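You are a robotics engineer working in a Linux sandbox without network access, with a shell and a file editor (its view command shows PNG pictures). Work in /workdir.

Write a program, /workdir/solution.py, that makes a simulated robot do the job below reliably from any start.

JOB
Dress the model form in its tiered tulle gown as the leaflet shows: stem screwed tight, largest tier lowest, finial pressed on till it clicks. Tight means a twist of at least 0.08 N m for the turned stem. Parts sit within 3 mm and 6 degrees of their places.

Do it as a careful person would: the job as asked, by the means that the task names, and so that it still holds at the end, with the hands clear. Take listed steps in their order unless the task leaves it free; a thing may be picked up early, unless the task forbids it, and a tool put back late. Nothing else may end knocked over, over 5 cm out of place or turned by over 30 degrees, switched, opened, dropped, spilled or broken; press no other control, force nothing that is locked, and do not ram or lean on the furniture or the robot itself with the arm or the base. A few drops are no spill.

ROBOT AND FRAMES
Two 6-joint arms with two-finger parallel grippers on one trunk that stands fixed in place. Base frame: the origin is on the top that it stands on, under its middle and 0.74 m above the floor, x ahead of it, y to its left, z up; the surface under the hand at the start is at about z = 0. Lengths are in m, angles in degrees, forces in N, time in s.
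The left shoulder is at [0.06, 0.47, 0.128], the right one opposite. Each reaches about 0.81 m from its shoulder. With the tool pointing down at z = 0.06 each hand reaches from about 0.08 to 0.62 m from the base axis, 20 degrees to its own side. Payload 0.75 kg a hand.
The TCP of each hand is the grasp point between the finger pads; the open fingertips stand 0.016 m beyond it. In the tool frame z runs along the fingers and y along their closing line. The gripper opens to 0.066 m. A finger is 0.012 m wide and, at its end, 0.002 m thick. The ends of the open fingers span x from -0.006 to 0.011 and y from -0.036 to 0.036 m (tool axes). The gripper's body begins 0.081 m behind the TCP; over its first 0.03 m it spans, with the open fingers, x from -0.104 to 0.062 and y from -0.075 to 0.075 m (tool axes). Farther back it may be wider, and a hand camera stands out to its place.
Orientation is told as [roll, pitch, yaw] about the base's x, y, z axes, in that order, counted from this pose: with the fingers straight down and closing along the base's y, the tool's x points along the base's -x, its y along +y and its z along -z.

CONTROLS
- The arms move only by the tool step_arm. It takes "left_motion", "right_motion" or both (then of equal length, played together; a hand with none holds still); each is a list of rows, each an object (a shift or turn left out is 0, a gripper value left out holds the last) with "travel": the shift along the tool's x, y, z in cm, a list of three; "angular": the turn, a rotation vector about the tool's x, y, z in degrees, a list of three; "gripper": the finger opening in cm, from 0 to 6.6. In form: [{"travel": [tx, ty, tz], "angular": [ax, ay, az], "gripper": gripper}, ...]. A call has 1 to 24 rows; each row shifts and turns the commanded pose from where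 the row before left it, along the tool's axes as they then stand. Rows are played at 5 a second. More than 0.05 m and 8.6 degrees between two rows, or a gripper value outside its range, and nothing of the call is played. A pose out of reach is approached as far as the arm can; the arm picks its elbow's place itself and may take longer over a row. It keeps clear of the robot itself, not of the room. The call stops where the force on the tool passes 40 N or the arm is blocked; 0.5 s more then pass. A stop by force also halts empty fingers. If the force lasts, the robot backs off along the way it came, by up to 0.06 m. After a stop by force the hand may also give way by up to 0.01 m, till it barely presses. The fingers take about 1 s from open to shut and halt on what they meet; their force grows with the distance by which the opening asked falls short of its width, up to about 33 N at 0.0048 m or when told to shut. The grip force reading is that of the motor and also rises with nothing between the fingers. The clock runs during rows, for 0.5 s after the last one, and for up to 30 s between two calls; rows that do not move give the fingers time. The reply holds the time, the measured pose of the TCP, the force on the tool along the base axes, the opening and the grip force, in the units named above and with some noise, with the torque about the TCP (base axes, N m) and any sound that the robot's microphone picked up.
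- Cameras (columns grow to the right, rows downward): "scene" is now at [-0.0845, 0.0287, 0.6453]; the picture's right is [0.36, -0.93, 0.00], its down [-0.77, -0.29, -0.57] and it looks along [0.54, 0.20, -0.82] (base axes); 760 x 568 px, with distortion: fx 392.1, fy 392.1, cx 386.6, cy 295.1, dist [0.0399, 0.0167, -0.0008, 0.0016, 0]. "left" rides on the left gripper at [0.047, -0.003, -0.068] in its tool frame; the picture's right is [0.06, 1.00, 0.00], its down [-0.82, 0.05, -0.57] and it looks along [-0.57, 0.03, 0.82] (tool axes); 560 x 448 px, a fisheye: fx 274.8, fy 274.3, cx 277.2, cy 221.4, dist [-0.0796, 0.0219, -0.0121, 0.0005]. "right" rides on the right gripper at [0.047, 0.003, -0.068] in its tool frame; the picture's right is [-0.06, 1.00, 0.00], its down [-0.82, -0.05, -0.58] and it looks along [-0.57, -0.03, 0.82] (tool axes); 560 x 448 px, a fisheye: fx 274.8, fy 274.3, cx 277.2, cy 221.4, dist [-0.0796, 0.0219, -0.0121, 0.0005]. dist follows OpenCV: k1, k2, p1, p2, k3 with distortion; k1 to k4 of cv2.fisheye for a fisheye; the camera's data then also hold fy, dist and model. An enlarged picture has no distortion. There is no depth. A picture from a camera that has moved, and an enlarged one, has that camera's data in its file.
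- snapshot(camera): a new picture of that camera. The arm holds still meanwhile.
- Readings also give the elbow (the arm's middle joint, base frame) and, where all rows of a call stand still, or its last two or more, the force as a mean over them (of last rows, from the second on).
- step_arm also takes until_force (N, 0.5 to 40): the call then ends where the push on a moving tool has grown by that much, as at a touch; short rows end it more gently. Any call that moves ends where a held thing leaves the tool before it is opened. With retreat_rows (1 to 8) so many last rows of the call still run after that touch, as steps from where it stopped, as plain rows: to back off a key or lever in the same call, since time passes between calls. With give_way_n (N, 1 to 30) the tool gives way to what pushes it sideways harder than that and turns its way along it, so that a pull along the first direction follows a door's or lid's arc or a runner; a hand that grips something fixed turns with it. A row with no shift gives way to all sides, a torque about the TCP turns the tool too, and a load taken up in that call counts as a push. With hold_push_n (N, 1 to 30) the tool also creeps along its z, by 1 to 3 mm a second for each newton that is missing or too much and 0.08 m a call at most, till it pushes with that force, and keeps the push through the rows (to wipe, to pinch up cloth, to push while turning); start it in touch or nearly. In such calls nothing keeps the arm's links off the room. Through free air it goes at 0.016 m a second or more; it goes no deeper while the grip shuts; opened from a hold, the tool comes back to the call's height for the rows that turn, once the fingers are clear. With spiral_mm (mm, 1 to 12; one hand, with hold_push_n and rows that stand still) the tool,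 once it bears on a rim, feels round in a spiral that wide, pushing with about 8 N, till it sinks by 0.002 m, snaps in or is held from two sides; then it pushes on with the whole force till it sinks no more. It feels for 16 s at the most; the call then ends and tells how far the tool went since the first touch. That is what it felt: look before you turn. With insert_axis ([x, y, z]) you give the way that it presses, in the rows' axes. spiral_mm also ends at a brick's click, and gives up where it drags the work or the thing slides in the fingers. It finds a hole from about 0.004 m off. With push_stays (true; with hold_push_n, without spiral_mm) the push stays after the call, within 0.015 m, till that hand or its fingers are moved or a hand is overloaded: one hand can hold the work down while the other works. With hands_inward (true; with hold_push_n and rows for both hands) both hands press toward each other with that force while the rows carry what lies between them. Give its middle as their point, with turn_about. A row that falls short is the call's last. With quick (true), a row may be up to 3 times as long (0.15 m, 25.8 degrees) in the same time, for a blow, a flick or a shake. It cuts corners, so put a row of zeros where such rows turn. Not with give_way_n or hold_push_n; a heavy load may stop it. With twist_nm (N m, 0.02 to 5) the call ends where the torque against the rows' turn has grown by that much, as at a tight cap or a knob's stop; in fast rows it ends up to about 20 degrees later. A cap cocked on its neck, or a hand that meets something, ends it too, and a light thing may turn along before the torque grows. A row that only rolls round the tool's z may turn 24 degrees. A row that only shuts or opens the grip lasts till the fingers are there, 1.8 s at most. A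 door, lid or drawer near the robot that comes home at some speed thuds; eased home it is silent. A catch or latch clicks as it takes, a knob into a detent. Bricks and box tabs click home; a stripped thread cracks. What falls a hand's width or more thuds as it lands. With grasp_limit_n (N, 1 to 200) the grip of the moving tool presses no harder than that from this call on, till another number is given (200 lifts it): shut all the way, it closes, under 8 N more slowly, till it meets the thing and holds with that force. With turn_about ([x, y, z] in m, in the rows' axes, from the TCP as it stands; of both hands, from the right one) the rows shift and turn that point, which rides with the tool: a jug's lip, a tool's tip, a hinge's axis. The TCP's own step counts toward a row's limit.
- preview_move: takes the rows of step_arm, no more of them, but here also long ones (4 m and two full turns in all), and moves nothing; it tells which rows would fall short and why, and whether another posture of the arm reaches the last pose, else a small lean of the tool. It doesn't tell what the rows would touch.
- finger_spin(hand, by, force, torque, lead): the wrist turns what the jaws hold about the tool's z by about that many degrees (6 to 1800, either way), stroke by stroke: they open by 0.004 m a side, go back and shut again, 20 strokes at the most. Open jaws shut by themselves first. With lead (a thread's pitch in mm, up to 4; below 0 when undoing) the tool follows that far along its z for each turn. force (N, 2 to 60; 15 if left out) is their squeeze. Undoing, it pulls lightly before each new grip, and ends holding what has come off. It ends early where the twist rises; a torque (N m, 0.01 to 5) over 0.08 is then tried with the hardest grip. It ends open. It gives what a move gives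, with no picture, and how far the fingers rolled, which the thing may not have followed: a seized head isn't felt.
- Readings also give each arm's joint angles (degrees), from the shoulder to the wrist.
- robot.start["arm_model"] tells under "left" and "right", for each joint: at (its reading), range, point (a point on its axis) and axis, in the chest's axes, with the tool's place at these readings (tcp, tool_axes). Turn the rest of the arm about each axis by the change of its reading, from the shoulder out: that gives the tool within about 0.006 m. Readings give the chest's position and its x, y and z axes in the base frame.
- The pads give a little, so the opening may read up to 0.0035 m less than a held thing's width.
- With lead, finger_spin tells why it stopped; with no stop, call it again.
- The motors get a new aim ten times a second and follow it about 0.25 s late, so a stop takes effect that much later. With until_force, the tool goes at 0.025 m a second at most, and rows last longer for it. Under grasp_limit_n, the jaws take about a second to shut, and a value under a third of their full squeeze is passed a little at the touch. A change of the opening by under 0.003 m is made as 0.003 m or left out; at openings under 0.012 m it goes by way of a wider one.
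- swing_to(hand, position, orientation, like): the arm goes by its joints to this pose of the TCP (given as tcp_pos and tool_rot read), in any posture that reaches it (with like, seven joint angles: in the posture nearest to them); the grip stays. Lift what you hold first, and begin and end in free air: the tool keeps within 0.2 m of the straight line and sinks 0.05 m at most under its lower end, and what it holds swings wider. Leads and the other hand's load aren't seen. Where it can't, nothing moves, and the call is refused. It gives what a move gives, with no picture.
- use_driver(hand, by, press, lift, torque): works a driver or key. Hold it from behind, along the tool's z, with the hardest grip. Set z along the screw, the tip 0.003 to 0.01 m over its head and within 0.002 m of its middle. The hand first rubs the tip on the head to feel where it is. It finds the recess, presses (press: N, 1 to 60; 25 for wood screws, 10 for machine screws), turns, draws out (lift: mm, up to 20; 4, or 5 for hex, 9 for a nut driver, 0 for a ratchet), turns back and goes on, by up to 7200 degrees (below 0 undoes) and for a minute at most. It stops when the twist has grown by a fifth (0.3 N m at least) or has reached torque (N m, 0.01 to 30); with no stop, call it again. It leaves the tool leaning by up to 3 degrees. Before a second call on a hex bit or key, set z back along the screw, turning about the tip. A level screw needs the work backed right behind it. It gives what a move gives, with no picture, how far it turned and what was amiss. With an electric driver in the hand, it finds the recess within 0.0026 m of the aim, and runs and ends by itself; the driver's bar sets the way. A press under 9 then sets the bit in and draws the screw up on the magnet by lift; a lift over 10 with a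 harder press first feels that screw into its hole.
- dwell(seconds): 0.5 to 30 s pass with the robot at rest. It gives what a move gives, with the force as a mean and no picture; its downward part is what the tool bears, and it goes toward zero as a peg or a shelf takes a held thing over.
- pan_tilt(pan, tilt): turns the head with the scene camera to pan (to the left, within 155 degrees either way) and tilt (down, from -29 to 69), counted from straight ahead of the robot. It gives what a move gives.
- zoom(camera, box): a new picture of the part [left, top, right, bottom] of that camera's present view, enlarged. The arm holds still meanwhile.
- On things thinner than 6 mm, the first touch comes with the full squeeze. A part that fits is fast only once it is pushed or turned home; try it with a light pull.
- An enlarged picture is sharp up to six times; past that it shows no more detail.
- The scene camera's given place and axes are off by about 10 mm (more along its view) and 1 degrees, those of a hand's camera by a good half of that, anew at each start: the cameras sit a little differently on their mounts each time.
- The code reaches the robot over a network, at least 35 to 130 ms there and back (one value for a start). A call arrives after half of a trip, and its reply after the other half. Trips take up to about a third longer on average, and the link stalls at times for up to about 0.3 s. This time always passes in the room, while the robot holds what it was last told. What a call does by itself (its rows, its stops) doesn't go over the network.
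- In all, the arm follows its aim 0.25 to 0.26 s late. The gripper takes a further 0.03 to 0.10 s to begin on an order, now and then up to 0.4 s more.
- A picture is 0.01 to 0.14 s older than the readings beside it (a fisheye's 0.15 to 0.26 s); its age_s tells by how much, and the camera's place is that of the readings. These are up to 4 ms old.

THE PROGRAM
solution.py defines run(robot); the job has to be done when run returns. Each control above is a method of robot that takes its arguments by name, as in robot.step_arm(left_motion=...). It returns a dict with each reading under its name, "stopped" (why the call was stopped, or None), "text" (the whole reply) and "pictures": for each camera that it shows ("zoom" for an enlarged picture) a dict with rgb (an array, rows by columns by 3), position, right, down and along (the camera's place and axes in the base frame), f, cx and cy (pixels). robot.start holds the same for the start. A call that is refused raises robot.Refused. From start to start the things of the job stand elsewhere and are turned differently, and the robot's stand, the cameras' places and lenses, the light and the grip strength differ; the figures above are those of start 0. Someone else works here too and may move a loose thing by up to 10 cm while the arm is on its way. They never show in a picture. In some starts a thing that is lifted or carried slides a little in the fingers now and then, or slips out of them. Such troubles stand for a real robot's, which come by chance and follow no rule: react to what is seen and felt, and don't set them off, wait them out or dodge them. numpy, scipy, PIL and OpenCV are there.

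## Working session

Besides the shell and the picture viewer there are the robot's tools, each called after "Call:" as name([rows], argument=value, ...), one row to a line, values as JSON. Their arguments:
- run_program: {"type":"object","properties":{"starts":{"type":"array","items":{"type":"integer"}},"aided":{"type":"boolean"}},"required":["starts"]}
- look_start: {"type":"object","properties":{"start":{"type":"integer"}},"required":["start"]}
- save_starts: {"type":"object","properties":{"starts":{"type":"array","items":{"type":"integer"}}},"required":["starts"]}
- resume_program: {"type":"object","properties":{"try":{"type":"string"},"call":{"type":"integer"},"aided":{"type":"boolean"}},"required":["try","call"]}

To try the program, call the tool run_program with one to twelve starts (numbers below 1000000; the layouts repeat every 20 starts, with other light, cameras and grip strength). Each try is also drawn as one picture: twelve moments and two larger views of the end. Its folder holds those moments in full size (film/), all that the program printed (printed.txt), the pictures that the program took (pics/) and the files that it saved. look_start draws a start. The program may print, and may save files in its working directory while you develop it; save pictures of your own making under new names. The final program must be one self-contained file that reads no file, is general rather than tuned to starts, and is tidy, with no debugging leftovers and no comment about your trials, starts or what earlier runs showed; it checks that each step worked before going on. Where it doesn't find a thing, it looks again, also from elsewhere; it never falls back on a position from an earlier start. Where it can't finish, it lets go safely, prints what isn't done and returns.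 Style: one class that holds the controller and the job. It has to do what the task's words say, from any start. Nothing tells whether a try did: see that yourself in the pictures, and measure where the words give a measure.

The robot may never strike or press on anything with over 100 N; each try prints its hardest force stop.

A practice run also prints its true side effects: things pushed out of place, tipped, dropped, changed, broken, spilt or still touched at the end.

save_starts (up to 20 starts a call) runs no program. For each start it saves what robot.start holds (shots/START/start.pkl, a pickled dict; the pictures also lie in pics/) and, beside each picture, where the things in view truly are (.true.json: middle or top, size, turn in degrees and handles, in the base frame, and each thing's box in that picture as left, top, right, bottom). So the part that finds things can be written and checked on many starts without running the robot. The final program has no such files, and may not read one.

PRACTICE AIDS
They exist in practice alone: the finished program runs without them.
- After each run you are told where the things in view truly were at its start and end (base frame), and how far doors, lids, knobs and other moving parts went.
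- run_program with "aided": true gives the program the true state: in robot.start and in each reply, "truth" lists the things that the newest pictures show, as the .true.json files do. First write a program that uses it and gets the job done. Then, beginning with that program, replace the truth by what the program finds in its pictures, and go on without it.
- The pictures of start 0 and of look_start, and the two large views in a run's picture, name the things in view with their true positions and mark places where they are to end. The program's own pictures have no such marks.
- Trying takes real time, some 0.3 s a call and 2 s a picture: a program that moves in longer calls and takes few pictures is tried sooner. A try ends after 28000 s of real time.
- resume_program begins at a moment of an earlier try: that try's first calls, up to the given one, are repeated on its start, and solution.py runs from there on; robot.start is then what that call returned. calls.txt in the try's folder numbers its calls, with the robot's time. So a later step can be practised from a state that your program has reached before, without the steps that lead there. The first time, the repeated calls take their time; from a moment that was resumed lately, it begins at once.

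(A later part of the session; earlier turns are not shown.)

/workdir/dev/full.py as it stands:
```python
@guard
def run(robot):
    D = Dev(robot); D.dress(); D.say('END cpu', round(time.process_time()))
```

```bash
cd /workdir/dev; wc -l src/*.py harness.py full.py; cat src/a_head.py src/b_geom.py
```

```text
  165 src/a_head.py
  191 src/b_geom.py
  188 src/c_vision.py
   63 src/d_colour.py
  424 src/e_ctrl.py
  150 src/f_find.py
  454 src/g_job.py
    2 src/z_run.py
  142 harness.py
    3 full.py
 1782 total
"""Dresses the model form in its tiered tulle gown.

The head camera finds the parts, the hand cameras measure them by fitting their outlines, and the
same measurements calibrate both arms. Lengths are in m and angles in radians, except in the table
of parts, which is in mm.
"""
from types import SimpleNamespace as Record

import cv2
import numpy as np
from scipy.optimize import linear_sum_assignment
from scipy.spatial import ConvexHull
from scipy.spatial.transform import Rotation

DEG = np.pi / 180
UP = np.array([0.0, 0.0, 1.0])

# ---------------------------------------------------------------------------------- the robot
SHOULDER = {'left': np.array([0.06, 0.47, 0.128]), 'right': np.array([0.06, -0.47, 0.128])}
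UPPER_ARM = np.array([0.05955, 0.0, 0.3])
FOREARM = 0.3
HAND = 0.2
PINCH = 0.015  # the fingers taper, so they hold this far beyond the TCP
WIDE_OPEN = 0.066
GRIP_FORCE = 22  # with this the fingers slip on the stem at about 0.22 N m
TOUCH = 9  # an upward force that friction in the joints doesn't explain
BASE_ZONE = 0.235  # nearer to an arm's base than this, the robot may bar its gripper
LEAD = np.array([0.6, 6, 1.5, 0.6, 0.6, 0.6])  # how fast a command runs ahead to take up friction
TOOL_DOWN = np.diag([-1.0, 1.0, -1.0])
JOINT_LOW = np.array([-150, -95, 34, -165, 12, -168]) * DEG
JOINT_HIGH = np.array([150, 66, 174, 165, 122, 168]) * DEG
PARKED = {'left': np.array([8, -25, 105, 0, 100, 0]) * DEG,
          'right': np.array([-3, -20, 105, 0, 95, 0]) * DEG}
LEANS = np.array([-38, -30, -20, -10, 0, 10, 20, 30, 40, 52])
SLANTS = np.unique([LEANS - 90, LEANS, LEANS + 90]) * DEG  # of the fingers against a part's axis
ENDWISE = len(SLANTS)  # one more way to hold a short part that lies: by its two ends
# Upright cylinders (x, y, radius, top) around the head's pole and the bases of the arms.
BODY = [(0.0, 0.0, 0.055, 0.8)] + [
    (x, y, radius, top) for x, y, _ in SHOULDER.values()
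    for radius, top in ((0.108, 0.01), (0.088, 0.035), (0.072, 0.08), (0.05, 0.17))]
# How far off the robot may be. A hand: six joint zeros, then shift and turn of the arm's base
# and of the camera on its mount. The left base defines the frame that everything is kept in.
DOUBT = {
    'left': np.r_[0, .3, .3, 4, 3, 3, 0, 0, .7, .2, .2, 0, 6, 6, 6, .4, .4, .4],
    'right': np.r_[2, .3, .3, 4, 3, 3, 10, 10, .7, .2, .2, 0, 6, 6, 6, .4, .4, .4],
    'scene': np.r_[np.zeros(12), 15, 15, 20, 1.5, 1.5, 1.5]}
DOUBT_UNITS = np.repeat([DEG, DEG, 0.001, DEG, 0.001, DEG], 3)


# ---------------------------------------------------------------------------------- the parts
def peg(z):
    return [(6, z, 'rs'), (6, z + 10, 'rs'), (4, z + 12, 'r'), (0, z + 12, '')]


def tier(label, radius, top, base):
    drop = top - 16
    return Record(
        label=label, pivot=top - 2, ball=26, rings=[(16.33, top - 15.2)],
        profile=[(0, 0, ''), (radius, 0, ''), (15.92, drop, 's'), (15.92, top - 0.8, 'rs'),
                 (15.14, top, 'r')] + peg(top),
        body=[(radius + 2, 0), (0.93 * radius, 0.35 * drop), (0.74 * radius, 0.62 * drop),
              (0.5 * radius, 0.84 * drop), (16, top)], colours=['black'], tilts=[0],
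        hull=[(radius, 0.35 * drop), (0.9 * radius, 0.62 * drop), (0.7 * radius, 0.84 * drop),
              (0.46 * radius, drop), (16, top + 12)],
        grip=top - 9, width=32, mouth=top - 22, base=base, slide=12)


# In the order of the leaflet. Heights count from a part's bottom.
# profile: (radius, height, marks) from the bottom up; 'r' marks a rim that shows as an edge and
#   's' a side, up to the next row, that shows in silhouette. rings: thin bright lines.
# pivot, ball: height of the point that tells its position, and radius of a close look round it.
# body: (radius, height) round what has its colours. tilts: how it can rest, the usual way first.
# hull: (radius, top) of cylinders that enclose it. grip, width: where it is held.
# mouth: where its hole begins. slide: how far that goes over the peg below it.
# base: the height of its bottom over the table when it is on the form.
SHAPES = {
    'foot': Record(
        label='foot', pivot=16, ball=62, rings=[(47.0, 15.7)],
        profile=[(0, 0, ''), (53.9, 0, 'rs'), (53.9, 10, 'rs'), (48.1, 16, ''), (3.5, 20, 's'),
                 (3.5, 31.8, 'rs'), (2.9, 32.4, 'r'), (0, 32.4, '')],
        body=[(54, 0), (54, 10), (48, 16)], colours=['black'], tilts=[0],
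        hull=[(54, 20), (4, 33)], grip=25, width=7, mouth=0, base=0, slide=0),
    'stem': Record(
        label='turned stem', pivot=26, ball=33, rings=[],
        profile=[(0, 8, ''), (4.05, 8, ''), (4.05, 0, 'r'), (12.75, 0, 'rs'), (13.6, 1.1, 'rs'),
                 (13.6, 12.1, 'rs'), (11.9, 15.4, 'rs'), (13.6, 18, 'rs'), (13.6, 38.9, 'rs'),
                 (12.75, 40, 'r')] + peg(40),
        body=[(13.6, 0), (13.6, 40)], colours=['brown'], tilts=[90, 0],
        hull=[(14, 52)], grip=26, width=27, mouth=0, base=20, slide=12.5),
    'cage': Record(
        label='hoop cage', pivot=60, ball=26, rings=[],
        profile=[(0, 42, ''), (16.1, 42, 's'), (16.1, 63.2, 'rs'), (15.3, 64, 'r')] + peg(64),
        body=[(56, 0), (48, 18), (34, 32), (16, 64)], colours=['pale'], tilts=[0],
        hull=[(56, 18), (48, 32), (34, 46), (16, 76)],
        grip=55, width=32, mouth=40, base=20, slide=12),
    'largest': tier('largest tier', 80, 100, 6),
    'large': tier('large tier', 75, 80, 48),
    'medium': tier('medium tier', 64, 67, 83),
    'small': tier('small tier', 51, 53, 119),
    'sash': Record(
        label='satin sash', pivot=14, ball=26, rings=[(17.1, 0.9), (17.1, 14.7)],
        profile=[(0, 0, ''), (17.05, 0, 's'), (17.05, 15, 's'), (16.05, 16, 'r')] + peg(16),
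        body=[(17, 0), (17, 16)], colours=['purple'], tilts=[0, 90],
        hull=[(17, 28)], grip=8, width=34, mouth=0, base=172, slide=12),
    'bodice': Record(
        label='bodice', pivot=66, ball=22, rings=[],
        profile=[(0, 12, ''), (6.3, 12, ''), (6.3, 0, 'r'), (15.5, 0, 'r'), (22, 42, ''),
                 (12, 52, 's'), (12, 52.9, 'r'), (7.5, 52.9, 'rs'), (7.5, 71, 'rs'),
                 (6.25, 72.1, 'r'), (2.93, 72.1, 'rs'), (2.93, 79.05, 'rs'), (2, 80, 'r'),
                 (0, 80, '')],
        body=[(16, 0), (22, 42), (7.5, 71), (3, 80)], colours=['purple', 'pale'],
        tilts=[0, 82, 112], hull=[(26, 50), (8, 80)],
        grip=61, width=15, mouth=0, base=188, slide=12),
    'ruff': Record(
        label='neck ruff', pivot=7, ball=22, rings=[],
        profile=[(7.88, 0, 'rs'), (27, 0, ''), (12.05, 3.5, 'rs'), (12.05, 11, 'r'),
                 (7.88, 11, 'r'), (7.88, 0, '')],
        body=[(28, 0), (12, 11)], colours=['black'], tilts=[0],
        hull=[(29, 4), (12, 11)], grip=7.5, width=24, mouth=0, base=240.7, slide=19),
    'choker': Record(
        label='pearl choker', pivot=4, ball=20, rings=[],
        profile=[(7.9, 0, 'rs'), (11.6, 0, ''), (11.6, 5, ''), (9.65, 8.1, 'r'), (7.9, 8.1, 'r'),
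                 (7.9, 0, '')],
        body=[(11.5, 2), (11.5, 6), (9.5, 0)], colours=['pale'], tilts=[0],
        hull=[(12, 8)], grip=3.5, width=23, mouth=0, base=251.3, slide=8.7),
    'finial': Record(
        label='finial', pivot=13, ball=21, rings=[],
        profile=[(0, 8, ''), (3.28, 8, ''), (3.28, 0, 'r'), (9.44, 0, 'rs'), (9.88, 1.1, 's'),
                 (9.88, 12, 'rs'), (4.9, 15, 'rs'), (4.9, 16, 'rs'), (7.41, 20, 'rs'),
                 (4.9, 24.5, 'r'), (0, 26, '')],
        body=[(10, 0), (10, 12), (7.4, 20), (4.9, 24.5)], colours=['brown'], tilts=[90, 0],
        hull=[(10, 26)], grip=7.5, width=20, mouth=0, base=260, slide=8)}
# On the form, the neck and its pin show through two of the parts.
WORN_PROFILES = {
    'ruff': [(0, 0, ''), (27, 0, ''), (12.1, 3.2, 'rs'), (12.1, 11, 'r'), (7.88, 11, 'r'),
             (7.5, 11, 's'), (7.5, 18.1, 'rs'), (6.25, 19.2, 'r'), (2.9, 19.2, 'rs'),
             (2.9, 26.1, 'rs'), (2, 27.1, 'r'), (0, 27.1, '')],
    'choker': [(0, -11, ''), (27, -11, ''), (12.15, -7.5, 'rs'), (12.15, 0.5, 'r'), (11.6, 0.6, ''),
               (11.6, 5, ''), (9.62, 8.1, 'r'), (7.8, 8.1, 'r'), (6.25, 8.7, ''), (2.88, 8.7, 'rs'),
               (2.88, 15.6, 'rs'), (2, 16.66, 'r'), (0, 16.66, '')]}
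# That such a part is there shows in the lightness of a ring on it against one on the pale neck.
WORN_PROBES = {'ruff': ((12, 6.5), (5, 19.2)), 'choker': ((11.3, 2), (5, 8.7))}
WORN = {name: Record(**{**vars(shape), 'profile': WORN_PROFILES.get(name, shape.profile)},
                     probes=WORN_PROBES.get(name)) for name, shape in SHAPES.items()}
FLAT = ('ruff', 'choker')
UNFASTENED = {'stem': 0.0045, 'finial': 0.0015}  # how high these stand till screwed or pressed
FINIAL_KNOB = 17
HEM = 0.08
THREAD_LEAD = 0.0015
TIGHT = 0.145  # N m as read, of which about 0.035 are the wrist's own friction
# Middle and spread of lightness, red over green and blue over green (logarithms), against wood.
COLOURS = {'wood': ((0, 0, 0), (0.25, 0.04, 0.05)),
           'shade': ((-0.35, -0.03, 0.05), (0.2, 0.035, 0.05)),
           'black': ((-0.42, -0.18, 0.245), (0.3, 0.05, 0.06)),
           'brown': ((-0.42, 0.09, 0.04), (0.22, 0.055, 0.08)),
           'pale': ((0.4, -0.12, 0.12), (0.25, 0.05, 0.06)),
           'purple': ((-0.1, 0.08, 0.65), (0.35, 0.11, 0.17))}
# The stretch of table that is searched: its middle and half its size.
TABLE_MIDDLE, TABLE_REACH = np.array([0.28, 0.18, 0.02]), np.array([0.28, 0.5])


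class Setback(Exception):
    """A step did not work out."""


# ---------------------------------------------------------------------------------- geometry
def length(vectors):
    return np.linalg.norm(vectors, axis=-1)


def unit(vectors):
    return vectors / np.maximum(length(vectors)[..., None], 1e-15)


def spin(vectors):
    return Rotation.from_rotvec(vectors).as_matrix()


def euler(order, *angles):
    angles = np.stack(np.broadcast_arrays(*angles), -1)
    rotations = Rotation.from_euler(order, angles.reshape(-1, len(order))).as_matrix()
    return rotations.reshape(*angles.shape[:-1], 3, 3)


def apply(rotations, vectors):
    return np.einsum('...ij,...j->...i', rotations, vectors)


def undo(rotations, vectors):
    return np.einsum('...ji,...j->...i', rotations, vectors)


def angle_between(a, b):
    return np.arctan2(length(np.cross(a, b)), np.sum(a * b, -1))


def align(a, b):
    """The least rotation that turns direction a into b."""
    about = unit(np.cross(a, b) + np.cross(a, [1e-8, 2e-8, 3e-8]))
    return spin(about * angle_between(a, b)[..., None])


def tool_axes(heading, lean):
    """Fingers down with the camera facing along heading, then leant to point that way."""
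    return euler('ZY', heading, -np.asarray(lean)) @ TOOL_DOWN


def arm_chain(joints):
    """TCP, tool axes, wrist and elbow, told from the shoulder."""
    turn, lift, bend, twist, pitch, roll = np.moveaxis(joints, -1, 0)
    elbow = euler('ZY', turn, lift) @ UPPER_ARM
    forearm = euler('ZY', turn, lift + bend)
    wrist = elbow + FOREARM * forearm[..., 2]
    axes = forearm @ euler('ZYZ', twist, pitch, roll)
    return wrist + HAND * axes[..., 2], axes, wrist, elbow


def arm_joints(tcp, axes):
    """The inverse of arm_chain. Out of reach, the arm is stretched toward the pose."""
    wrist = tcp - HAND * axes[..., 2]
    upper, span = length(UPPER_ARM), length(wrist)
    kink = np.arctan2(UPPER_ARM[0], UPPER_ARM[2])
    at_shoulder = np.clip((upper ** 2 + span ** 2 - FOREARM ** 2) / (2 * upper * span), -1, 1)
    at_elbow = np.clip((upper ** 2 + FOREARM ** 2 - span ** 2) / (2 * upper * FOREARM), -1, 1)
    turn = np.arctan2(wrist[..., 1], wrist[..., 0])
    lift = np.arctan2(length(wrist[..., :2]), wrist[..., 2]) - np.arccos(at_shoulder) - kink
    bend = np.pi - np.arccos(at_elbow) + kink
    rest = np.swapaxes(euler('ZY', turn, lift + bend), -1, -2) @ axes
    return np.stack([turn, lift, bend, np.arctan2(rest[..., 1, 2], rest[..., 0, 2]),
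                     np.arccos(np.clip(rest[..., 2, 2], -1, 1)),
                     np.arctan2(rest[..., 2, 1], -rest[..., 2, 0])], -1)


def joint_room(joints):
    """The least angle by which a joint stays within its range; below 0 if one doesn't."""
    room = np.minimum(joints - JOINT_LOW, JOINT_HIGH - joints).min(-1)
    # With the long side of the gripper toward the forearm, the wrist folds less far.
    folded = np.where(abs(joints[..., 5]) > 90 * DEG, 110 * DEG - joints[..., 4], np.inf)
    return np.minimum(room, folded)


def posture_cost(joints):
    """How awkward postures are: a joint near its limit, or the wrist turned far."""
    cramped = np.maximum(1 - joint_room(joints) / (15 * DEG), 0)
    return 2 * cramped ** 2 + 0.15 * joints[..., 5] ** 2 + 0.3 * joints[..., 3] ** 2


def base_distance(joints):
    """How far the body of a gripper is from the foot of its arm."""
    tcp, axes, _, _ = arm_chain(joints)
    return length(tcp - 0.08 * axes[..., 2] + 0.113 * UP)


def pose_steps(path):
    """The shifts and turns (degrees) along a path of joint angles, each in the tool's axes."""
    tcp, axes, _, _ = arm_chain(path)
    turns = Rotation.from_matrix(np.swapaxes(axes[:-1], 1, 2) @ axes[1:])
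    return undo(axes[:-1], np.diff(tcp, axis=0)), turns.as_rotvec(degrees=True)


def motion_rows(path):
    return [{'travel': (100 * shift).tolist(), 'angular': turn.tolist()}
            for shift, turn in zip(*pose_steps(path))]


def hand_points(opening):
    """Points on the fingers, the camera and the body of a gripper, in tool axes."""
    points = [(x, side * (opening / 2 + y), z) for side in (-1, 1)
              for z, half, thick in ((0.016, 0.005, 0.003), (-0.005, 0.01, 0.012),
                                     (-0.03, 0.014, 0.022), (-0.055, 0.018, 0.03))
              for x in (-half, max(half, 0.011)) for y in (0, thick)]
    points += [(x, y, -0.066) for x in (0.035, 0.056) for y in (-0.015, 0.015)]
    points += [(x, y, z) for x in np.linspace(-0.104, 0.062, 7)
               for y in np.linspace(-0.075, 0.075, 6) for z in (-0.081, -0.125)
               if z > -0.1 or abs(y) > 0.07 or not -0.1 < x < 0.06]
    points += [(x, y, -0.17) for x in (-0.04, 0.04) for y in (-0.04, 0.04)]
    return np.array(points)


def lowest_point(tcp, axes, opening):
    return tcp[..., 2] + (axes[..., 2, :] @ hand_points(opening).T).min(-1)


def on_axis(shape, pivot, axis, height):
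    """The point of a part's axis at a height (mm) over its bottom."""
    return pivot + axis * (height - shape.pivot) / 1000


def grasp(shape, slant=0):
    """How a part is held: at which height (mm) and width, and how far beyond the TCP."""
    if slant == ENDWISE:
        top = shape.hull[-1][1]
        return Record(height=top / 2, width=top / 1000, beyond=PINCH - 0.003)
    return Record(height=shape.grip, width=shape.width / 1000, beyond=PINCH)


def opening_for(width):
    return min(width + 0.018, WIDE_OPEN)


def grasp_point(shape, pivot, axis, grip, axes):
    """Where the TCP is when it holds a part."""
    return on_axis(shape, pivot, axis, grip.height) - grip.beyond * axes[..., 2]


def approaches(shape, axis):
    """For each slant, tool axes that are turned about a part's axis in several ways."""
    slanted = tool_axes(0, SLANTS)[:, None]
    if abs(axis[2]) > 0.95:
        return align(UP, axis) @ euler('ZY', np.arange(36) * 10 * DEG, 0) @ slanted
    level = unit(np.cross(UP, axis))
    rolls = np.array([0, -12, 12, 180, 168, 192]) * DEG
    axes = np.c_[np.cross(level, axis), level, axis] @ euler('ZY', rolls, 0) @ slanted
    if grasp(shape, ENDWISE).width > WIDE_OPEN - 0.01:
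        return axes
    headings = np.arctan2(level[1], level[0]) + np.repeat([0, np.pi], 3)
    return np.vstack([axes, [tool_axes(headings, np.tile([-33, 10, 33], 2) * DEG)]])


def ring_points(shape, rings, axis, count):
    """Points on rings (radius, height) around a part's axis, told from its pivot."""
    around = np.arange(count) * 2 * np.pi / count
    points = [(r * np.cos(a), r * np.sin(a), z - shape.pivot) for r, z in rings for a in around]
    return np.array(points) @ align(UP, axis).T / 1000


def resting_height(shape, axis):
    """The height of a part's pivot when it rests on the table."""
    return -ring_points(shape, shape.body, axis, 20)[:, 2].min()


def middle_of(shape, pivot, axis):
    return on_axis(shape, pivot, axis, np.mean(shape.body, 0)[1])


def hull_points(shape, pivot, axis):
    return pivot + ring_points(shape, [(shape.hull[0][0], 0)] + shape.hull, axis, 10)


def hull_cylinders(shape, pivot, axis):
    """Upright cylinders (x, y, radius, top) that enclose a part."""
    if axis[2] > 0.95:
        return [(*pivot[:2], r / 1000, on_axis(shape, pivot, UP, z)[2]) for r, z in shape.hull]
    levels = [(shape.hull[0][0], 0)] + shape.hull
    balls = [(on_axis(shape, pivot, axis, z), r / 1000) for r, z in levels]
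    return [(*middle[:2], r, middle[2] + r) for middle, r in balls]


def gap(points, cylinders):
    """The distance of each point from the nearest cylinder; below 0 inside one."""
    x, y, radius, top = np.array(cylinders, 'f4').T
    points = points.astype('f4')[..., None]
    beside = np.hypot(points[..., 0, :] - x, points[..., 1, :] - y) - radius
    return np.maximum(beside, points[..., 2, :] - top).min(-1)
```

```bash
cd /workdir/dev; cat src/e_ctrl.py
```

```text
class Dresser:
    """The controller of both arms and the job that it does."""

    def __init__(self, robot):
        self.robot = robot
        self.arms = {side: Record(side=side, sag=np.zeros(6), load=None, calibrated=False,
                                  adrift=False, snags=[]) for side in SHOULDER}
        self.clicked = False
        self.read(robot.start)
        self.lenses = dict(robot.start['pictures'])
        for side, arm in self.arms.items():
            arm.aim = arm.joints
            tcp, axes, _, _ = arm_chain(arm.joints)
            arm.camera_place = undo(axes, self.lenses[side]['position'] - SHOULDER[side] - tcp)
            arm.camera_axes = axes.T @ camera_axes(self.lenses[side])
        self.errors = {camera: np.zeros(18) for camera in DOUBT}
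        self.sightings, self.marks, self.tower = [], [], []
        self.ground = self.area = None  # what the parts covered at first, and along with now
        self.parts = {name: Record(name=name, shape=shape, pivot=TABLE_MIDDLE, axis=UP, lost=True,
                                   mark=None, fit=None, refuted=[])
                      for name, shape in SHAPES.items()}

    # ------------------------------------------------------------------------------ readings
    def read(self, reply):
        for side, arm in self.arms.items():
            axes = euler('xyz', *np.radians(reply[side + '_tool_rot'])) @ TOOL_DOWN
            arm.joints = arm_joints(reply[side + '_tcp_pos'] - SHOULDER[side], axes)
            arm.angles, arm.width = reply[side + '_joint angles'], reply[side + '_grip_width']
        sounds = reply.get('text', '').partition('heard:')[2]
        self.clicked |= 'snap' in sounds or 'click' in sounds
        return reply

    def tool_pose(self, side, joints=None, errors=None):
        """Where a tool truly is at these readings, or now."""
        joints = self.arms[side].joints if joints is None else joints
        errors = self.errors[side] if errors is None else errors
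        tcp, axes, _, _ = arm_chain(joints + errors[:6])
        tilt = spin(errors[9:12])
        return SHOULDER[side] + errors[6:9] + apply(tilt, tcp), tilt @ axes

    def joints_for(self, side, tcp, axes):
        """The readings at which a tool truly has this pose."""
        errors = self.errors[side]
        tilt = spin(errors[9:12])
        from_shoulder = undo(tilt, tcp - SHOULDER[side] - errors[6:9])
        return arm_joints(from_shoulder, tilt.T @ axes) - errors[:6]

    def camera_reading(self, camera, picture):
        """Six numbers that tell where the robot takes a camera to be."""
        place, axes = np.array(picture['position']), camera_axes(picture)
        if camera == 'scene':
            return np.r_[place, Rotation.from_matrix(axes).as_rotvec()]
        arm = self.arms[camera]
        tool = axes @ arm.camera_axes.T
        return arm_joints(place - tool @ arm.camera_place - SHOULDER[camera], tool)

    def camera_pose(self, camera, reading=None, errors=None):
        """Where a camera truly is at a reading, or now."""
        errors = self.errors[camera] if errors is None else errors
        if camera == 'scene':
            if reading is None:
                reading = self.camera_reading(camera, self.lenses[camera])
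            place, axes = reading[..., :3], spin(reading[..., 3:])
        else:
            arm = self.arms[camera]
            tcp, tool = self.tool_pose(camera, reading, errors)
            place, axes = tcp + tool @ arm.camera_place, tool @ arm.camera_axes
        return place + axes @ errors[12:15], axes @ spin(errors[15:])

    # ------------------------------------------------------------------------------ calibration
    def misfit(self, camera, seen, errors, marks):
        """By how many standard deviations a camera's sightings miss their upright landmarks."""
        place, axes = self.camera_pose(camera, seen.reading, errors)
        miss = undo(axes, marks - place) - seen.pivot
        tilt = undo(seen.across, np.cross(seen.axis, axes[:, 2]))
        return apply(seen.weights, np.c_[miss, tilt])

    def calibrate(self):
        """Finds the robot's errors and the landmarks' places that best explain all sightings."""
        first_mark = 18 * len(DOUBT)
        doubt = np.concatenate([DOUBT[camera] * DOUBT_UNITS + 1e-7 for camera in DOUBT]
                               + [[1, 1, mark.doubt] for mark in self.marks])
        state = np.concatenate(list(self.errors.values()) + [mark.place for mark in self.marks])
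        expected = np.r_[np.zeros(first_mark), state[first_mark:]]
        expected[first_mark + 2::3] = [mark.height for mark in self.marks]
        groups = []
        for index, camera in enumerate(DOUBT):
            fits = [vars(fit) for fit in self.sightings if fit.camera == camera]
            if fits:
                keys = ('reading', 'pivot', 'axis', 'across', 'weights', 'mark')
                seen = Record(**{key: np.array([fit[key] for fit in fits]) for key in keys})
                own = np.tile(18 * index + np.arange(18), (len(fits), 1))
                columns = np.c_[own, first_mark + 3 * seen.mark[:, None] + [0, 1, 2]]
                groups.append((camera, seen, columns))
        for tolerance in (1e5, 1e3, 100, 15, 15):
            normal, pull = np.diag(doubt ** -2.0), (expected - state) / doubt ** 2
            for camera, seen, columns in groups:
                nudged = state[columns] + np.vstack([np.zeros(21), 1e-6 * np.eye(21)])[:, None]
                misses = np.array([self.misfit(camera, seen, x[0, :18], x[:, 18:]) for x in nudged])
                slopes = np.moveaxis(misses[1:] - misses[0], 0, 1) / 1e-6
                trust = 1 / (1 + np.sum(misses[0] ** 2, 1) / tolerance)
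                for at, slope, miss, weight in zip(columns, slopes, misses[0], trust):
                    normal[np.ix_(at, at)] += weight * slope @ slope.T
                    pull[at] -= weight * slope @ miss
            state = state + np.linalg.solve(normal, pull)
        self.errors = dict(zip(DOUBT, state[:first_mark].reshape(-1, 18)))
        for mark, place in zip(self.marks, state[first_mark:].reshape(-1, 3)):
            mark.place = place
        for part in self.parts.values():
            if part.mark is not None:
                part.pivot, part.axis = self.marks[part.mark].place, UP
            elif part.fit is not None:
                part.pivot, part.axis = self.resting_pose(part, part.fit)

    def seen_pose(self, fit):
        """The pivot and axis of a fitted outline in the base frame."""
        place, axes = self.camera_pose(fit.camera, fit.reading)
        return place + axes @ fit.pivot, axes @ fit.axis

    def level(self, part, axis):
        """The height that a part's pivot has on the form or, if it isn't there, on the table."""
        return self.home(part)[2] if part in self.tower else resting_height(part.shape, axis)

    def resting_pose(self, part, fit):
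        """The same as seen_pose, but the head camera takes the distance from the part's level."""
        pivot, axis = self.seen_pose(fit)
        if fit.camera != 'scene':
            return pivot, axis
        axis = UP if axis[2] > np.cos(15 * DEG) else axis
        eye, _ = self.camera_pose(fit.camera, fit.reading)
        return eye + (pivot - eye) * (eye[2] - self.level(part, axis)) / (eye[2] - pivot[2]), axis

    def note(self, part, fit):
        """Takes over where a part was seen. One that stands upright also serves as a landmark."""
        pivot, axis = self.resting_pose(part, fit)
        height = self.level(part, UP)
        standing = axis[2] > np.cos(15 * DEG)
        if all(arm.calibrated for arm in self.arms.values()):
            standing &= abs(pivot[2] - height) < 0.005
            if length(pivot - part.pivot) > 0.004:
                part.mark = None
        if part.lost or not standing:
            part.mark = None
        part.fit, part.lost = fit, False
        if standing:
            if part.mark is None:
                part.mark = len(self.marks)
                doubt = 0.0005 if part in self.tower[1:] else 0.0002
                self.marks.append(Record(place=pivot, height=height, doubt=doubt))
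            fit.mark = part.mark
            fit.across, fit.weights = fit_weights(fit)
            self.sightings.append(fit)
        self.calibrate()

    # ------------------------------------------------------------------------------ looking
    def view(self, camera, point, radius):
        """An enlarged picture of a ball, or None if that camera doesn't see it."""
        place, axes = self.camera_pose(camera)
        lens, local = self.lenses[camera], undo(axes, point - place)
        size = np.array(lens['rgb'].shape[1::-1])
        middle = lens_pixel(lens, local)
        if local[2] < 0.03 or (middle < 15).any() or (middle > size - 15).any():
            return None
        across = align(UP, unit(local))[:, :2].T * radius
        half = np.max([abs(lens_pixel(lens, local + way) - middle) for way in across], 0)
        half = size * np.clip((half / size).max(), 1 / 12, 0.49)
        middle = np.clip(middle, half, size - half)
        box = np.r_[middle - half, middle + half].astype(int).tolist()
        picture = self.robot.zoom(camera=camera, box=box)['pictures']['zoom']
        rgb, reading = picture['rgb'], self.camera_reading(camera, picture)
        place, axes = self.camera_pose(camera, reading)
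        return Record(camera=camera, reading=reading, place=place, axes=axes, f=picture['f'],
                      centre=np.array([picture['cx'], picture['cy']]), rgb=rgb, blurred={},
                      fields={}, size=np.array(rgb.shape[1::-1]), tone=np.log(rgb + np.float32(25)))

    def fit_in(self, view, shape, pivot, axes, reach, tilt_doubt):
        """Seeks a part in a view, within reach of a place and with its axis near one of axes."""
        fit = best_fit(view, shape, (pivot - view.place) @ view.axes,
                       np.atleast_2d(axes) @ view.axes, reach, tilt_doubt)
        if fit:
            fit.camera, fit.reading = view.camera, view.reading
        return fit

    def sight(self, camera, shape, pivot, axis, reach=0.008, tilt_doubt=0.05):
        """Measures a part that should be near a pose. None if it isn't there."""
        for search in [reach] + [0.005] * (reach > 0.025):
            view = self.view(camera, pivot, shape.ball / 1000 + search)
            fit = view and self.fit_in(view, shape, pivot, axis, search, tilt_doubt)
            if not fit or fit.power < 0.27:
                return None
            pivot, axis = self.seen_pose(fit)
        return fit if fit.power > 0.33 and lightness_agrees(view, shape, fit) else None

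    # ------------------------------------------------------------------------------ room
    def obstacles(self, but=()):
        """Cylinders around the robot's body and the parts that stand about."""
        held = [arm.load.part for arm in self.arms.values() if arm.load]
        cylinders = list(BODY)
        for part in self.parts.values():
            if not part.lost and part not in [*held, *but]:
                cylinders += hull_cylinders(part.shape, part.pivot, part.axis)
        return cylinders

    def outside(self, points):
        """How far points lie outside the area of the parts."""
        sides = self.area.equations
        return (points[..., :2] @ sides[:, :2].T + sides[:, 2]).max(-1)

    def clearance(self, side, joints, points, cylinders):
        """For each posture, how near the arm and these points (tool axes) come to anything.
        Outside the parts' area low things may stand, and behind it tall ones."""
        tcp, axes = self.tool_pose(side, joints)
        _, _, wrist, elbow = arm_chain(joints)
        hand = tcp[:, None] + np.einsum('nij,pj->npi', axes, points)
        links = [elbow * share for share in (0.5, 0.75)]
        links += [elbow + (wrist - elbow) * share for share in np.linspace(0, 1, 7)]
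        links = SHOULDER[side] + np.stack(links, 1)
        x, z = hand[..., 0], hand[..., 2]
        room = [gap(hand, cylinders), np.where(points[:, 2] < -0.02, z, z + 0.02)]
        if self.area:
            room += [np.maximum(0.04 - self.outside(hand), z - 0.055),
                     np.maximum(self.area.max_bound[0] + 0.025 + 0.2 * z - x, z - 0.3)]
        return np.minimum(np.min(room, (0, 2)), gap(links, cylinders).min(1) - 0.04)

    def permitted(self, arm, tcp, axes):
        """Whether the robot lets a hand come down to a pose, and a little nearer to its base."""
        tcp = tcp + 0.004 * unit((SHOULDER[arm.side] - tcp) * [1, 1, 0])
        way = self.joints_for(arm.side, tcp + np.linspace(0.06, -0.002, 4)[:, None] * UP, axes)
        if base_distance(way).min() > BASE_ZONE:
            return True
        rows = motion_rows(np.vstack([np.linspace(arm.aim, way[0], 4), way[1:]]))
        return 'body' not in self.robot.preview_move(**{arm.side + '_motion': rows})['text']

    # ------------------------------------------------------------------------------ moving
    def send(self, arm, rows, **options):
        """Has an arm play rows. Gives the reply; a stop raises a Setback."""
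        reply = self.read(self.robot.step_arm(**{arm.side + '_motion': rows}, **options))
        if reply['stopped'] or 'out of reach' in reply['text']:
            arm.aim, arm.adrift = arm.joints, True
            raise Setback(f"the {arm.side} arm stopped: {reply['stopped'] or 'out of reach'}")
        return reply

    def play(self, arm, path, grip=None, rest=0):
        """Commands a path of joint angles. Gives the last reply."""
        knots = np.array([arm.aim, *path])
        fine = np.vstack([np.linspace(a, b, 8, endpoint=False) for a, b in zip(knots, knots[1:])]
                         + [knots[-1:]])
        shifts, turns = pose_steps(fine)
        effort = np.r_[0, np.cumsum(np.maximum(length(shifts) / 0.035, length(turns) / 7.5))]
        stops = np.linspace(0, effort[-1], int(effort[-1]) + 2)
        aims = np.stack([np.interp(stops, effort, joint) for joint in fine.T], 1)
        rows = motion_rows(aims) + [{'travel': [0, 0, 0]}] * rest
        if grip is not None:
            rows[0]['gripper'] = 100 * grip
        for first in range(0, len(rows), 24):
            reply = self.send(arm, rows[first:first + 24])
        arm.aim = aims[-1]
        return reply

    @staticmethod
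    def friction(joints):
        """By how much each joint trails its command when it moves back and when it moves on."""
        tcp, _, wrist, elbow = arm_chain(joints)
        outward = np.array([np.cos(joints[0]), np.sin(joints[0]), 0])
        load = (0.68 * elbow + 0.65 * wrist + 0.32 * tcp) @ outward
        return (np.array([-0.18, -0.1 - 3.2 * load, -0.35, -0.15, -0.22, -0.18]) * DEG,
                np.array([0.18, 0.45, 0.35, 0.15, 0.22, 0.18]) * DEG)

    def follow(self, arm, path, **options):
        """Moves along a path of joint angles, commanding as far ahead as friction asks for."""
        lag, before, aims = arm.aim - arm.joints - arm.sag, arm.joints, []
        for last, goal in zip([before, *path], path):
            lag = np.clip(lag + LEAD * (goal - last), *self.friction(goal))
            aims.append(goal + arm.sag + lag)
        reply = self.play(arm, aims, **options)
        back, on = self.friction(arm.joints)
        way = path[-1] - (path[-2] if len(path) > 1 else before)
        moved = (abs(arm.joints - before) > 0.15 * DEG) & (abs(way) > 0.1 * DEG)
        lag = arm.aim - arm.joints
        arm.sag = np.where(moved, lag - np.where(way > 0, on, back),
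                           np.clip(arm.sag, lag - on, lag - back))
        return reply

    def line(self, arm, tcp, axes):
        """Joint angles along the straight way to a pose."""
        start, start_axes = self.tool_pose(arm.side)
        share = np.linspace(0, 1, int(length(tcp - start) / 0.02) + 2)[1:, None]
        turns = spin(share * Rotation.from_matrix(axes @ start_axes.T).as_rotvec())
        path = self.joints_for(arm.side, start + share * (tcp - start), turns @ start_axes)
        if joint_room(path).min() < -4 * DEG:
            raise Setback(f'the {arm.side} arm does not reach')
        return path

    def settle(self, arm, tcp, axes, within):
        """Brings the fingertips that near to a pose, or to rest over what they meet before."""
        for attempt in range(12):
            now, now_axes = self.tool_pose(arm.side)
            miss = now - tcp + PINCH * (now_axes - axes)[:, 2]
            if length(miss * [1, 1, 0.7]) < within * max(1, attempt / 4):
                return
            sag, reply = arm.sag, self.follow(arm, self.line(arm, tcp, axes), rest=2)
            over = self.tool_pose(arm.side)[0][2] - tcp[2]
            if reply[arm.side + '_mean force'][2] > TOUCH and over > 0.0005:
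                arm.sag, tcp = sag, tcp + (over + 0.0007) * UP
                self.follow(arm, self.line(arm, tcp, axes), rest=2)

    def shift(self, arm, way, **options):
        tcp, axes = self.tool_pose(arm.side)
        return self.follow(arm, self.line(arm, tcp + way, axes), **options)

    def rise(self, side, joints, level):
        """Joint angles straight up to a level; where the arm runs out, up from the shoulder."""
        tcp, axes = self.tool_pose(side, joints)
        path, straight = [joints], True
        for height in np.arange(0.02, level - tcp[2] + 0.015, 0.02):
            goal = self.joints_for(side, tcp + height * UP, axes)
            straight = straight and joint_room(goal) > -2 * DEG
            path.append(goal if straight else path[-1] - [0, 0.045, 0, 0, 0, 0])

    def travel(self, arm, goal, **options):
        """Goes to a posture: up as far as needed, across, and down."""
        points = hand_points(max(arm.width, options.get('grip', 0)))
        if arm.load:
            load = arm.load
            points = np.vstack([points, hull_points(load.part.shape, load.pivot, load.axis)])
        cylinders, best = self.obstacles(), None
        wanted = 0.03 if arm.calibrated else 0.06
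        for level in np.arange(0.04, 0.47, 0.03):
            up, down = self.rise(arm.side, arm.joints, level), self.rise(arm.side, goal, level)
            count = int(abs(down[-1] - up[-1]).max() / (5 * DEG)) + 8
            across = np.linspace(up[-1], down[-1], count)
            gaps = [self.clearance(arm.side, leg, points, cylinders) for leg in (up, across, down)]
            score = min(gaps[1].min(), *(leg.min() + max(wanted - leg[0], 0) for leg in gaps[::2]))
            if best is None or score > best[0] + 0.002:
                best = score, [*up[1:], *down[::-1]]
            if score > wanted - 0.003:
                break
        if best[0] < 0.005:
            raise Setback(f'the {arm.side} arm finds no free way')
        self.follow(arm, best[1], rest=2, **options)

    def realign(self, arm):
        """Commands the pose that an arm has, so that its command is known again."""
        tcp, axes, _, _ = arm_chain(arm.joints + arm.sag)
        turn = Rotation.from_matrix(axes @ TOOL_DOWN).as_euler('xyz', degrees=True)
        arm.aim = arm.joints + arm.sag
        self.read(self.robot.swing_to(hand=arm.side, position=(SHOULDER[arm.side] + tcp).tolist(),
                                      orientation=turn.tolist(), like=list(arm.angles)))
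        arm.adrift = False

    @staticmethod
    def from_parked(arm):
        return abs(arm.joints - PARKED[arm.side]).max()

    def park(self, arm):
        if self.from_parked(arm) > 4 * DEG:
            self.travel(arm, PARKED[arm.side])

    def park_both(self):
        for arm in sorted(self.arms.values(), key=self.from_parked, reverse=True):
            self.park(arm)

    def use(self, side):
        """Clears the way for one arm."""
        self.park(self.arms['right' if side == 'left' else 'left'])
        return self.arms[side]

    def viewpoints(self, arm, point, distance):
        """Postures with room to spare from which a hand's camera looks at a point."""
        heading, lean = np.meshgrid(np.arange(24) * 15 * DEG, np.array([-15, 0, 15, 30]) * DEG)
        axes = tool_axes(heading.ravel(), lean.ravel())
        tcp = point - distance * unit(axes[..., 2] - 0.2 * axes[..., 0])
        joints = self.joints_for(arm.side, tcp, axes)
        joints = joints[(joint_room(joints) > 8 * DEG) & (base_distance(joints) > BASE_ZONE)]
        if len(joints) == 0:
            return joints
        room = self.clearance(arm.side, joints, hand_points(WIDE_OPEN), self.obstacles())
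        return joints[room > (0.025 if arm.calibrated else 0.05)]

    def in_open_view(self, side, point):
        """Whether a point lies in the half of a hand's picture that the fingers leave free."""
        place, axes = self.camera_pose(side)
        local = undo(axes, point - place)
        return local[1] < -0.05 * local[2] and abs(local[0]) < local[2] < 0.35

    def calibrate_arm(self, arm):
        """Looks at the big parts from postures as different as can be."""
        marks = [part for part in self.parts.values()
                 if part.shape.hull[0][0] > 50 and part.mark is not None and not part.lost]
        options = [(part, joints) for part in marks if part.name != 'foot'
                   for joints in self.viewpoints(arm, part.pivot, 0.1)
                   if abs(joints[5]) < 110 * DEG and abs(joints[3]) < 60 * DEG]
        postures, seen, weights = [], {}, np.array([1.5, 1, 1, 1, 1.5, 0.5])
        for _ in range(10):
            if not options or len(postures) == 6:
                break
            choices = np.array([joints for _, joints in options])
            merit = -posture_cost(choices)
            if postures:
                merit = length((choices[:, None] - postures) * weights).min(1)
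            part, joints = options[merit.argmax()]
            self.travel(arm, joints, grip=WIDE_OPEN)
            near = [other for other in marks if other is part
                    or self.in_open_view(arm.side, other.pivot)]
            for other in sorted(near, key=lambda other: length(other.pivot - part.pivot))[:3]:
                reach = (0.06, 0.045, 0.03, 0.02)[min(len(postures), 3)]
                fit = self.sight(arm.side, other.shape, other.pivot, UP, reach, 0.1)
                if fit:
                    self.note(other, fit)
                    seen[other.name] = other
                if other is part and fit:
                    postures.append(joints)
                elif other is part:
                    options = [option for option in options if option[0] is not part]
        self.park(arm)
        for part in seen.values():
            if not self.sight('scene', part.shape, part.pivot, UP, 0.004):
                self.sightings = [fit for fit in self.sightings
                                  if fit.camera != arm.side or fit.mark != part.mark]
        self.calibrate()
        arm.calibrated = True
```

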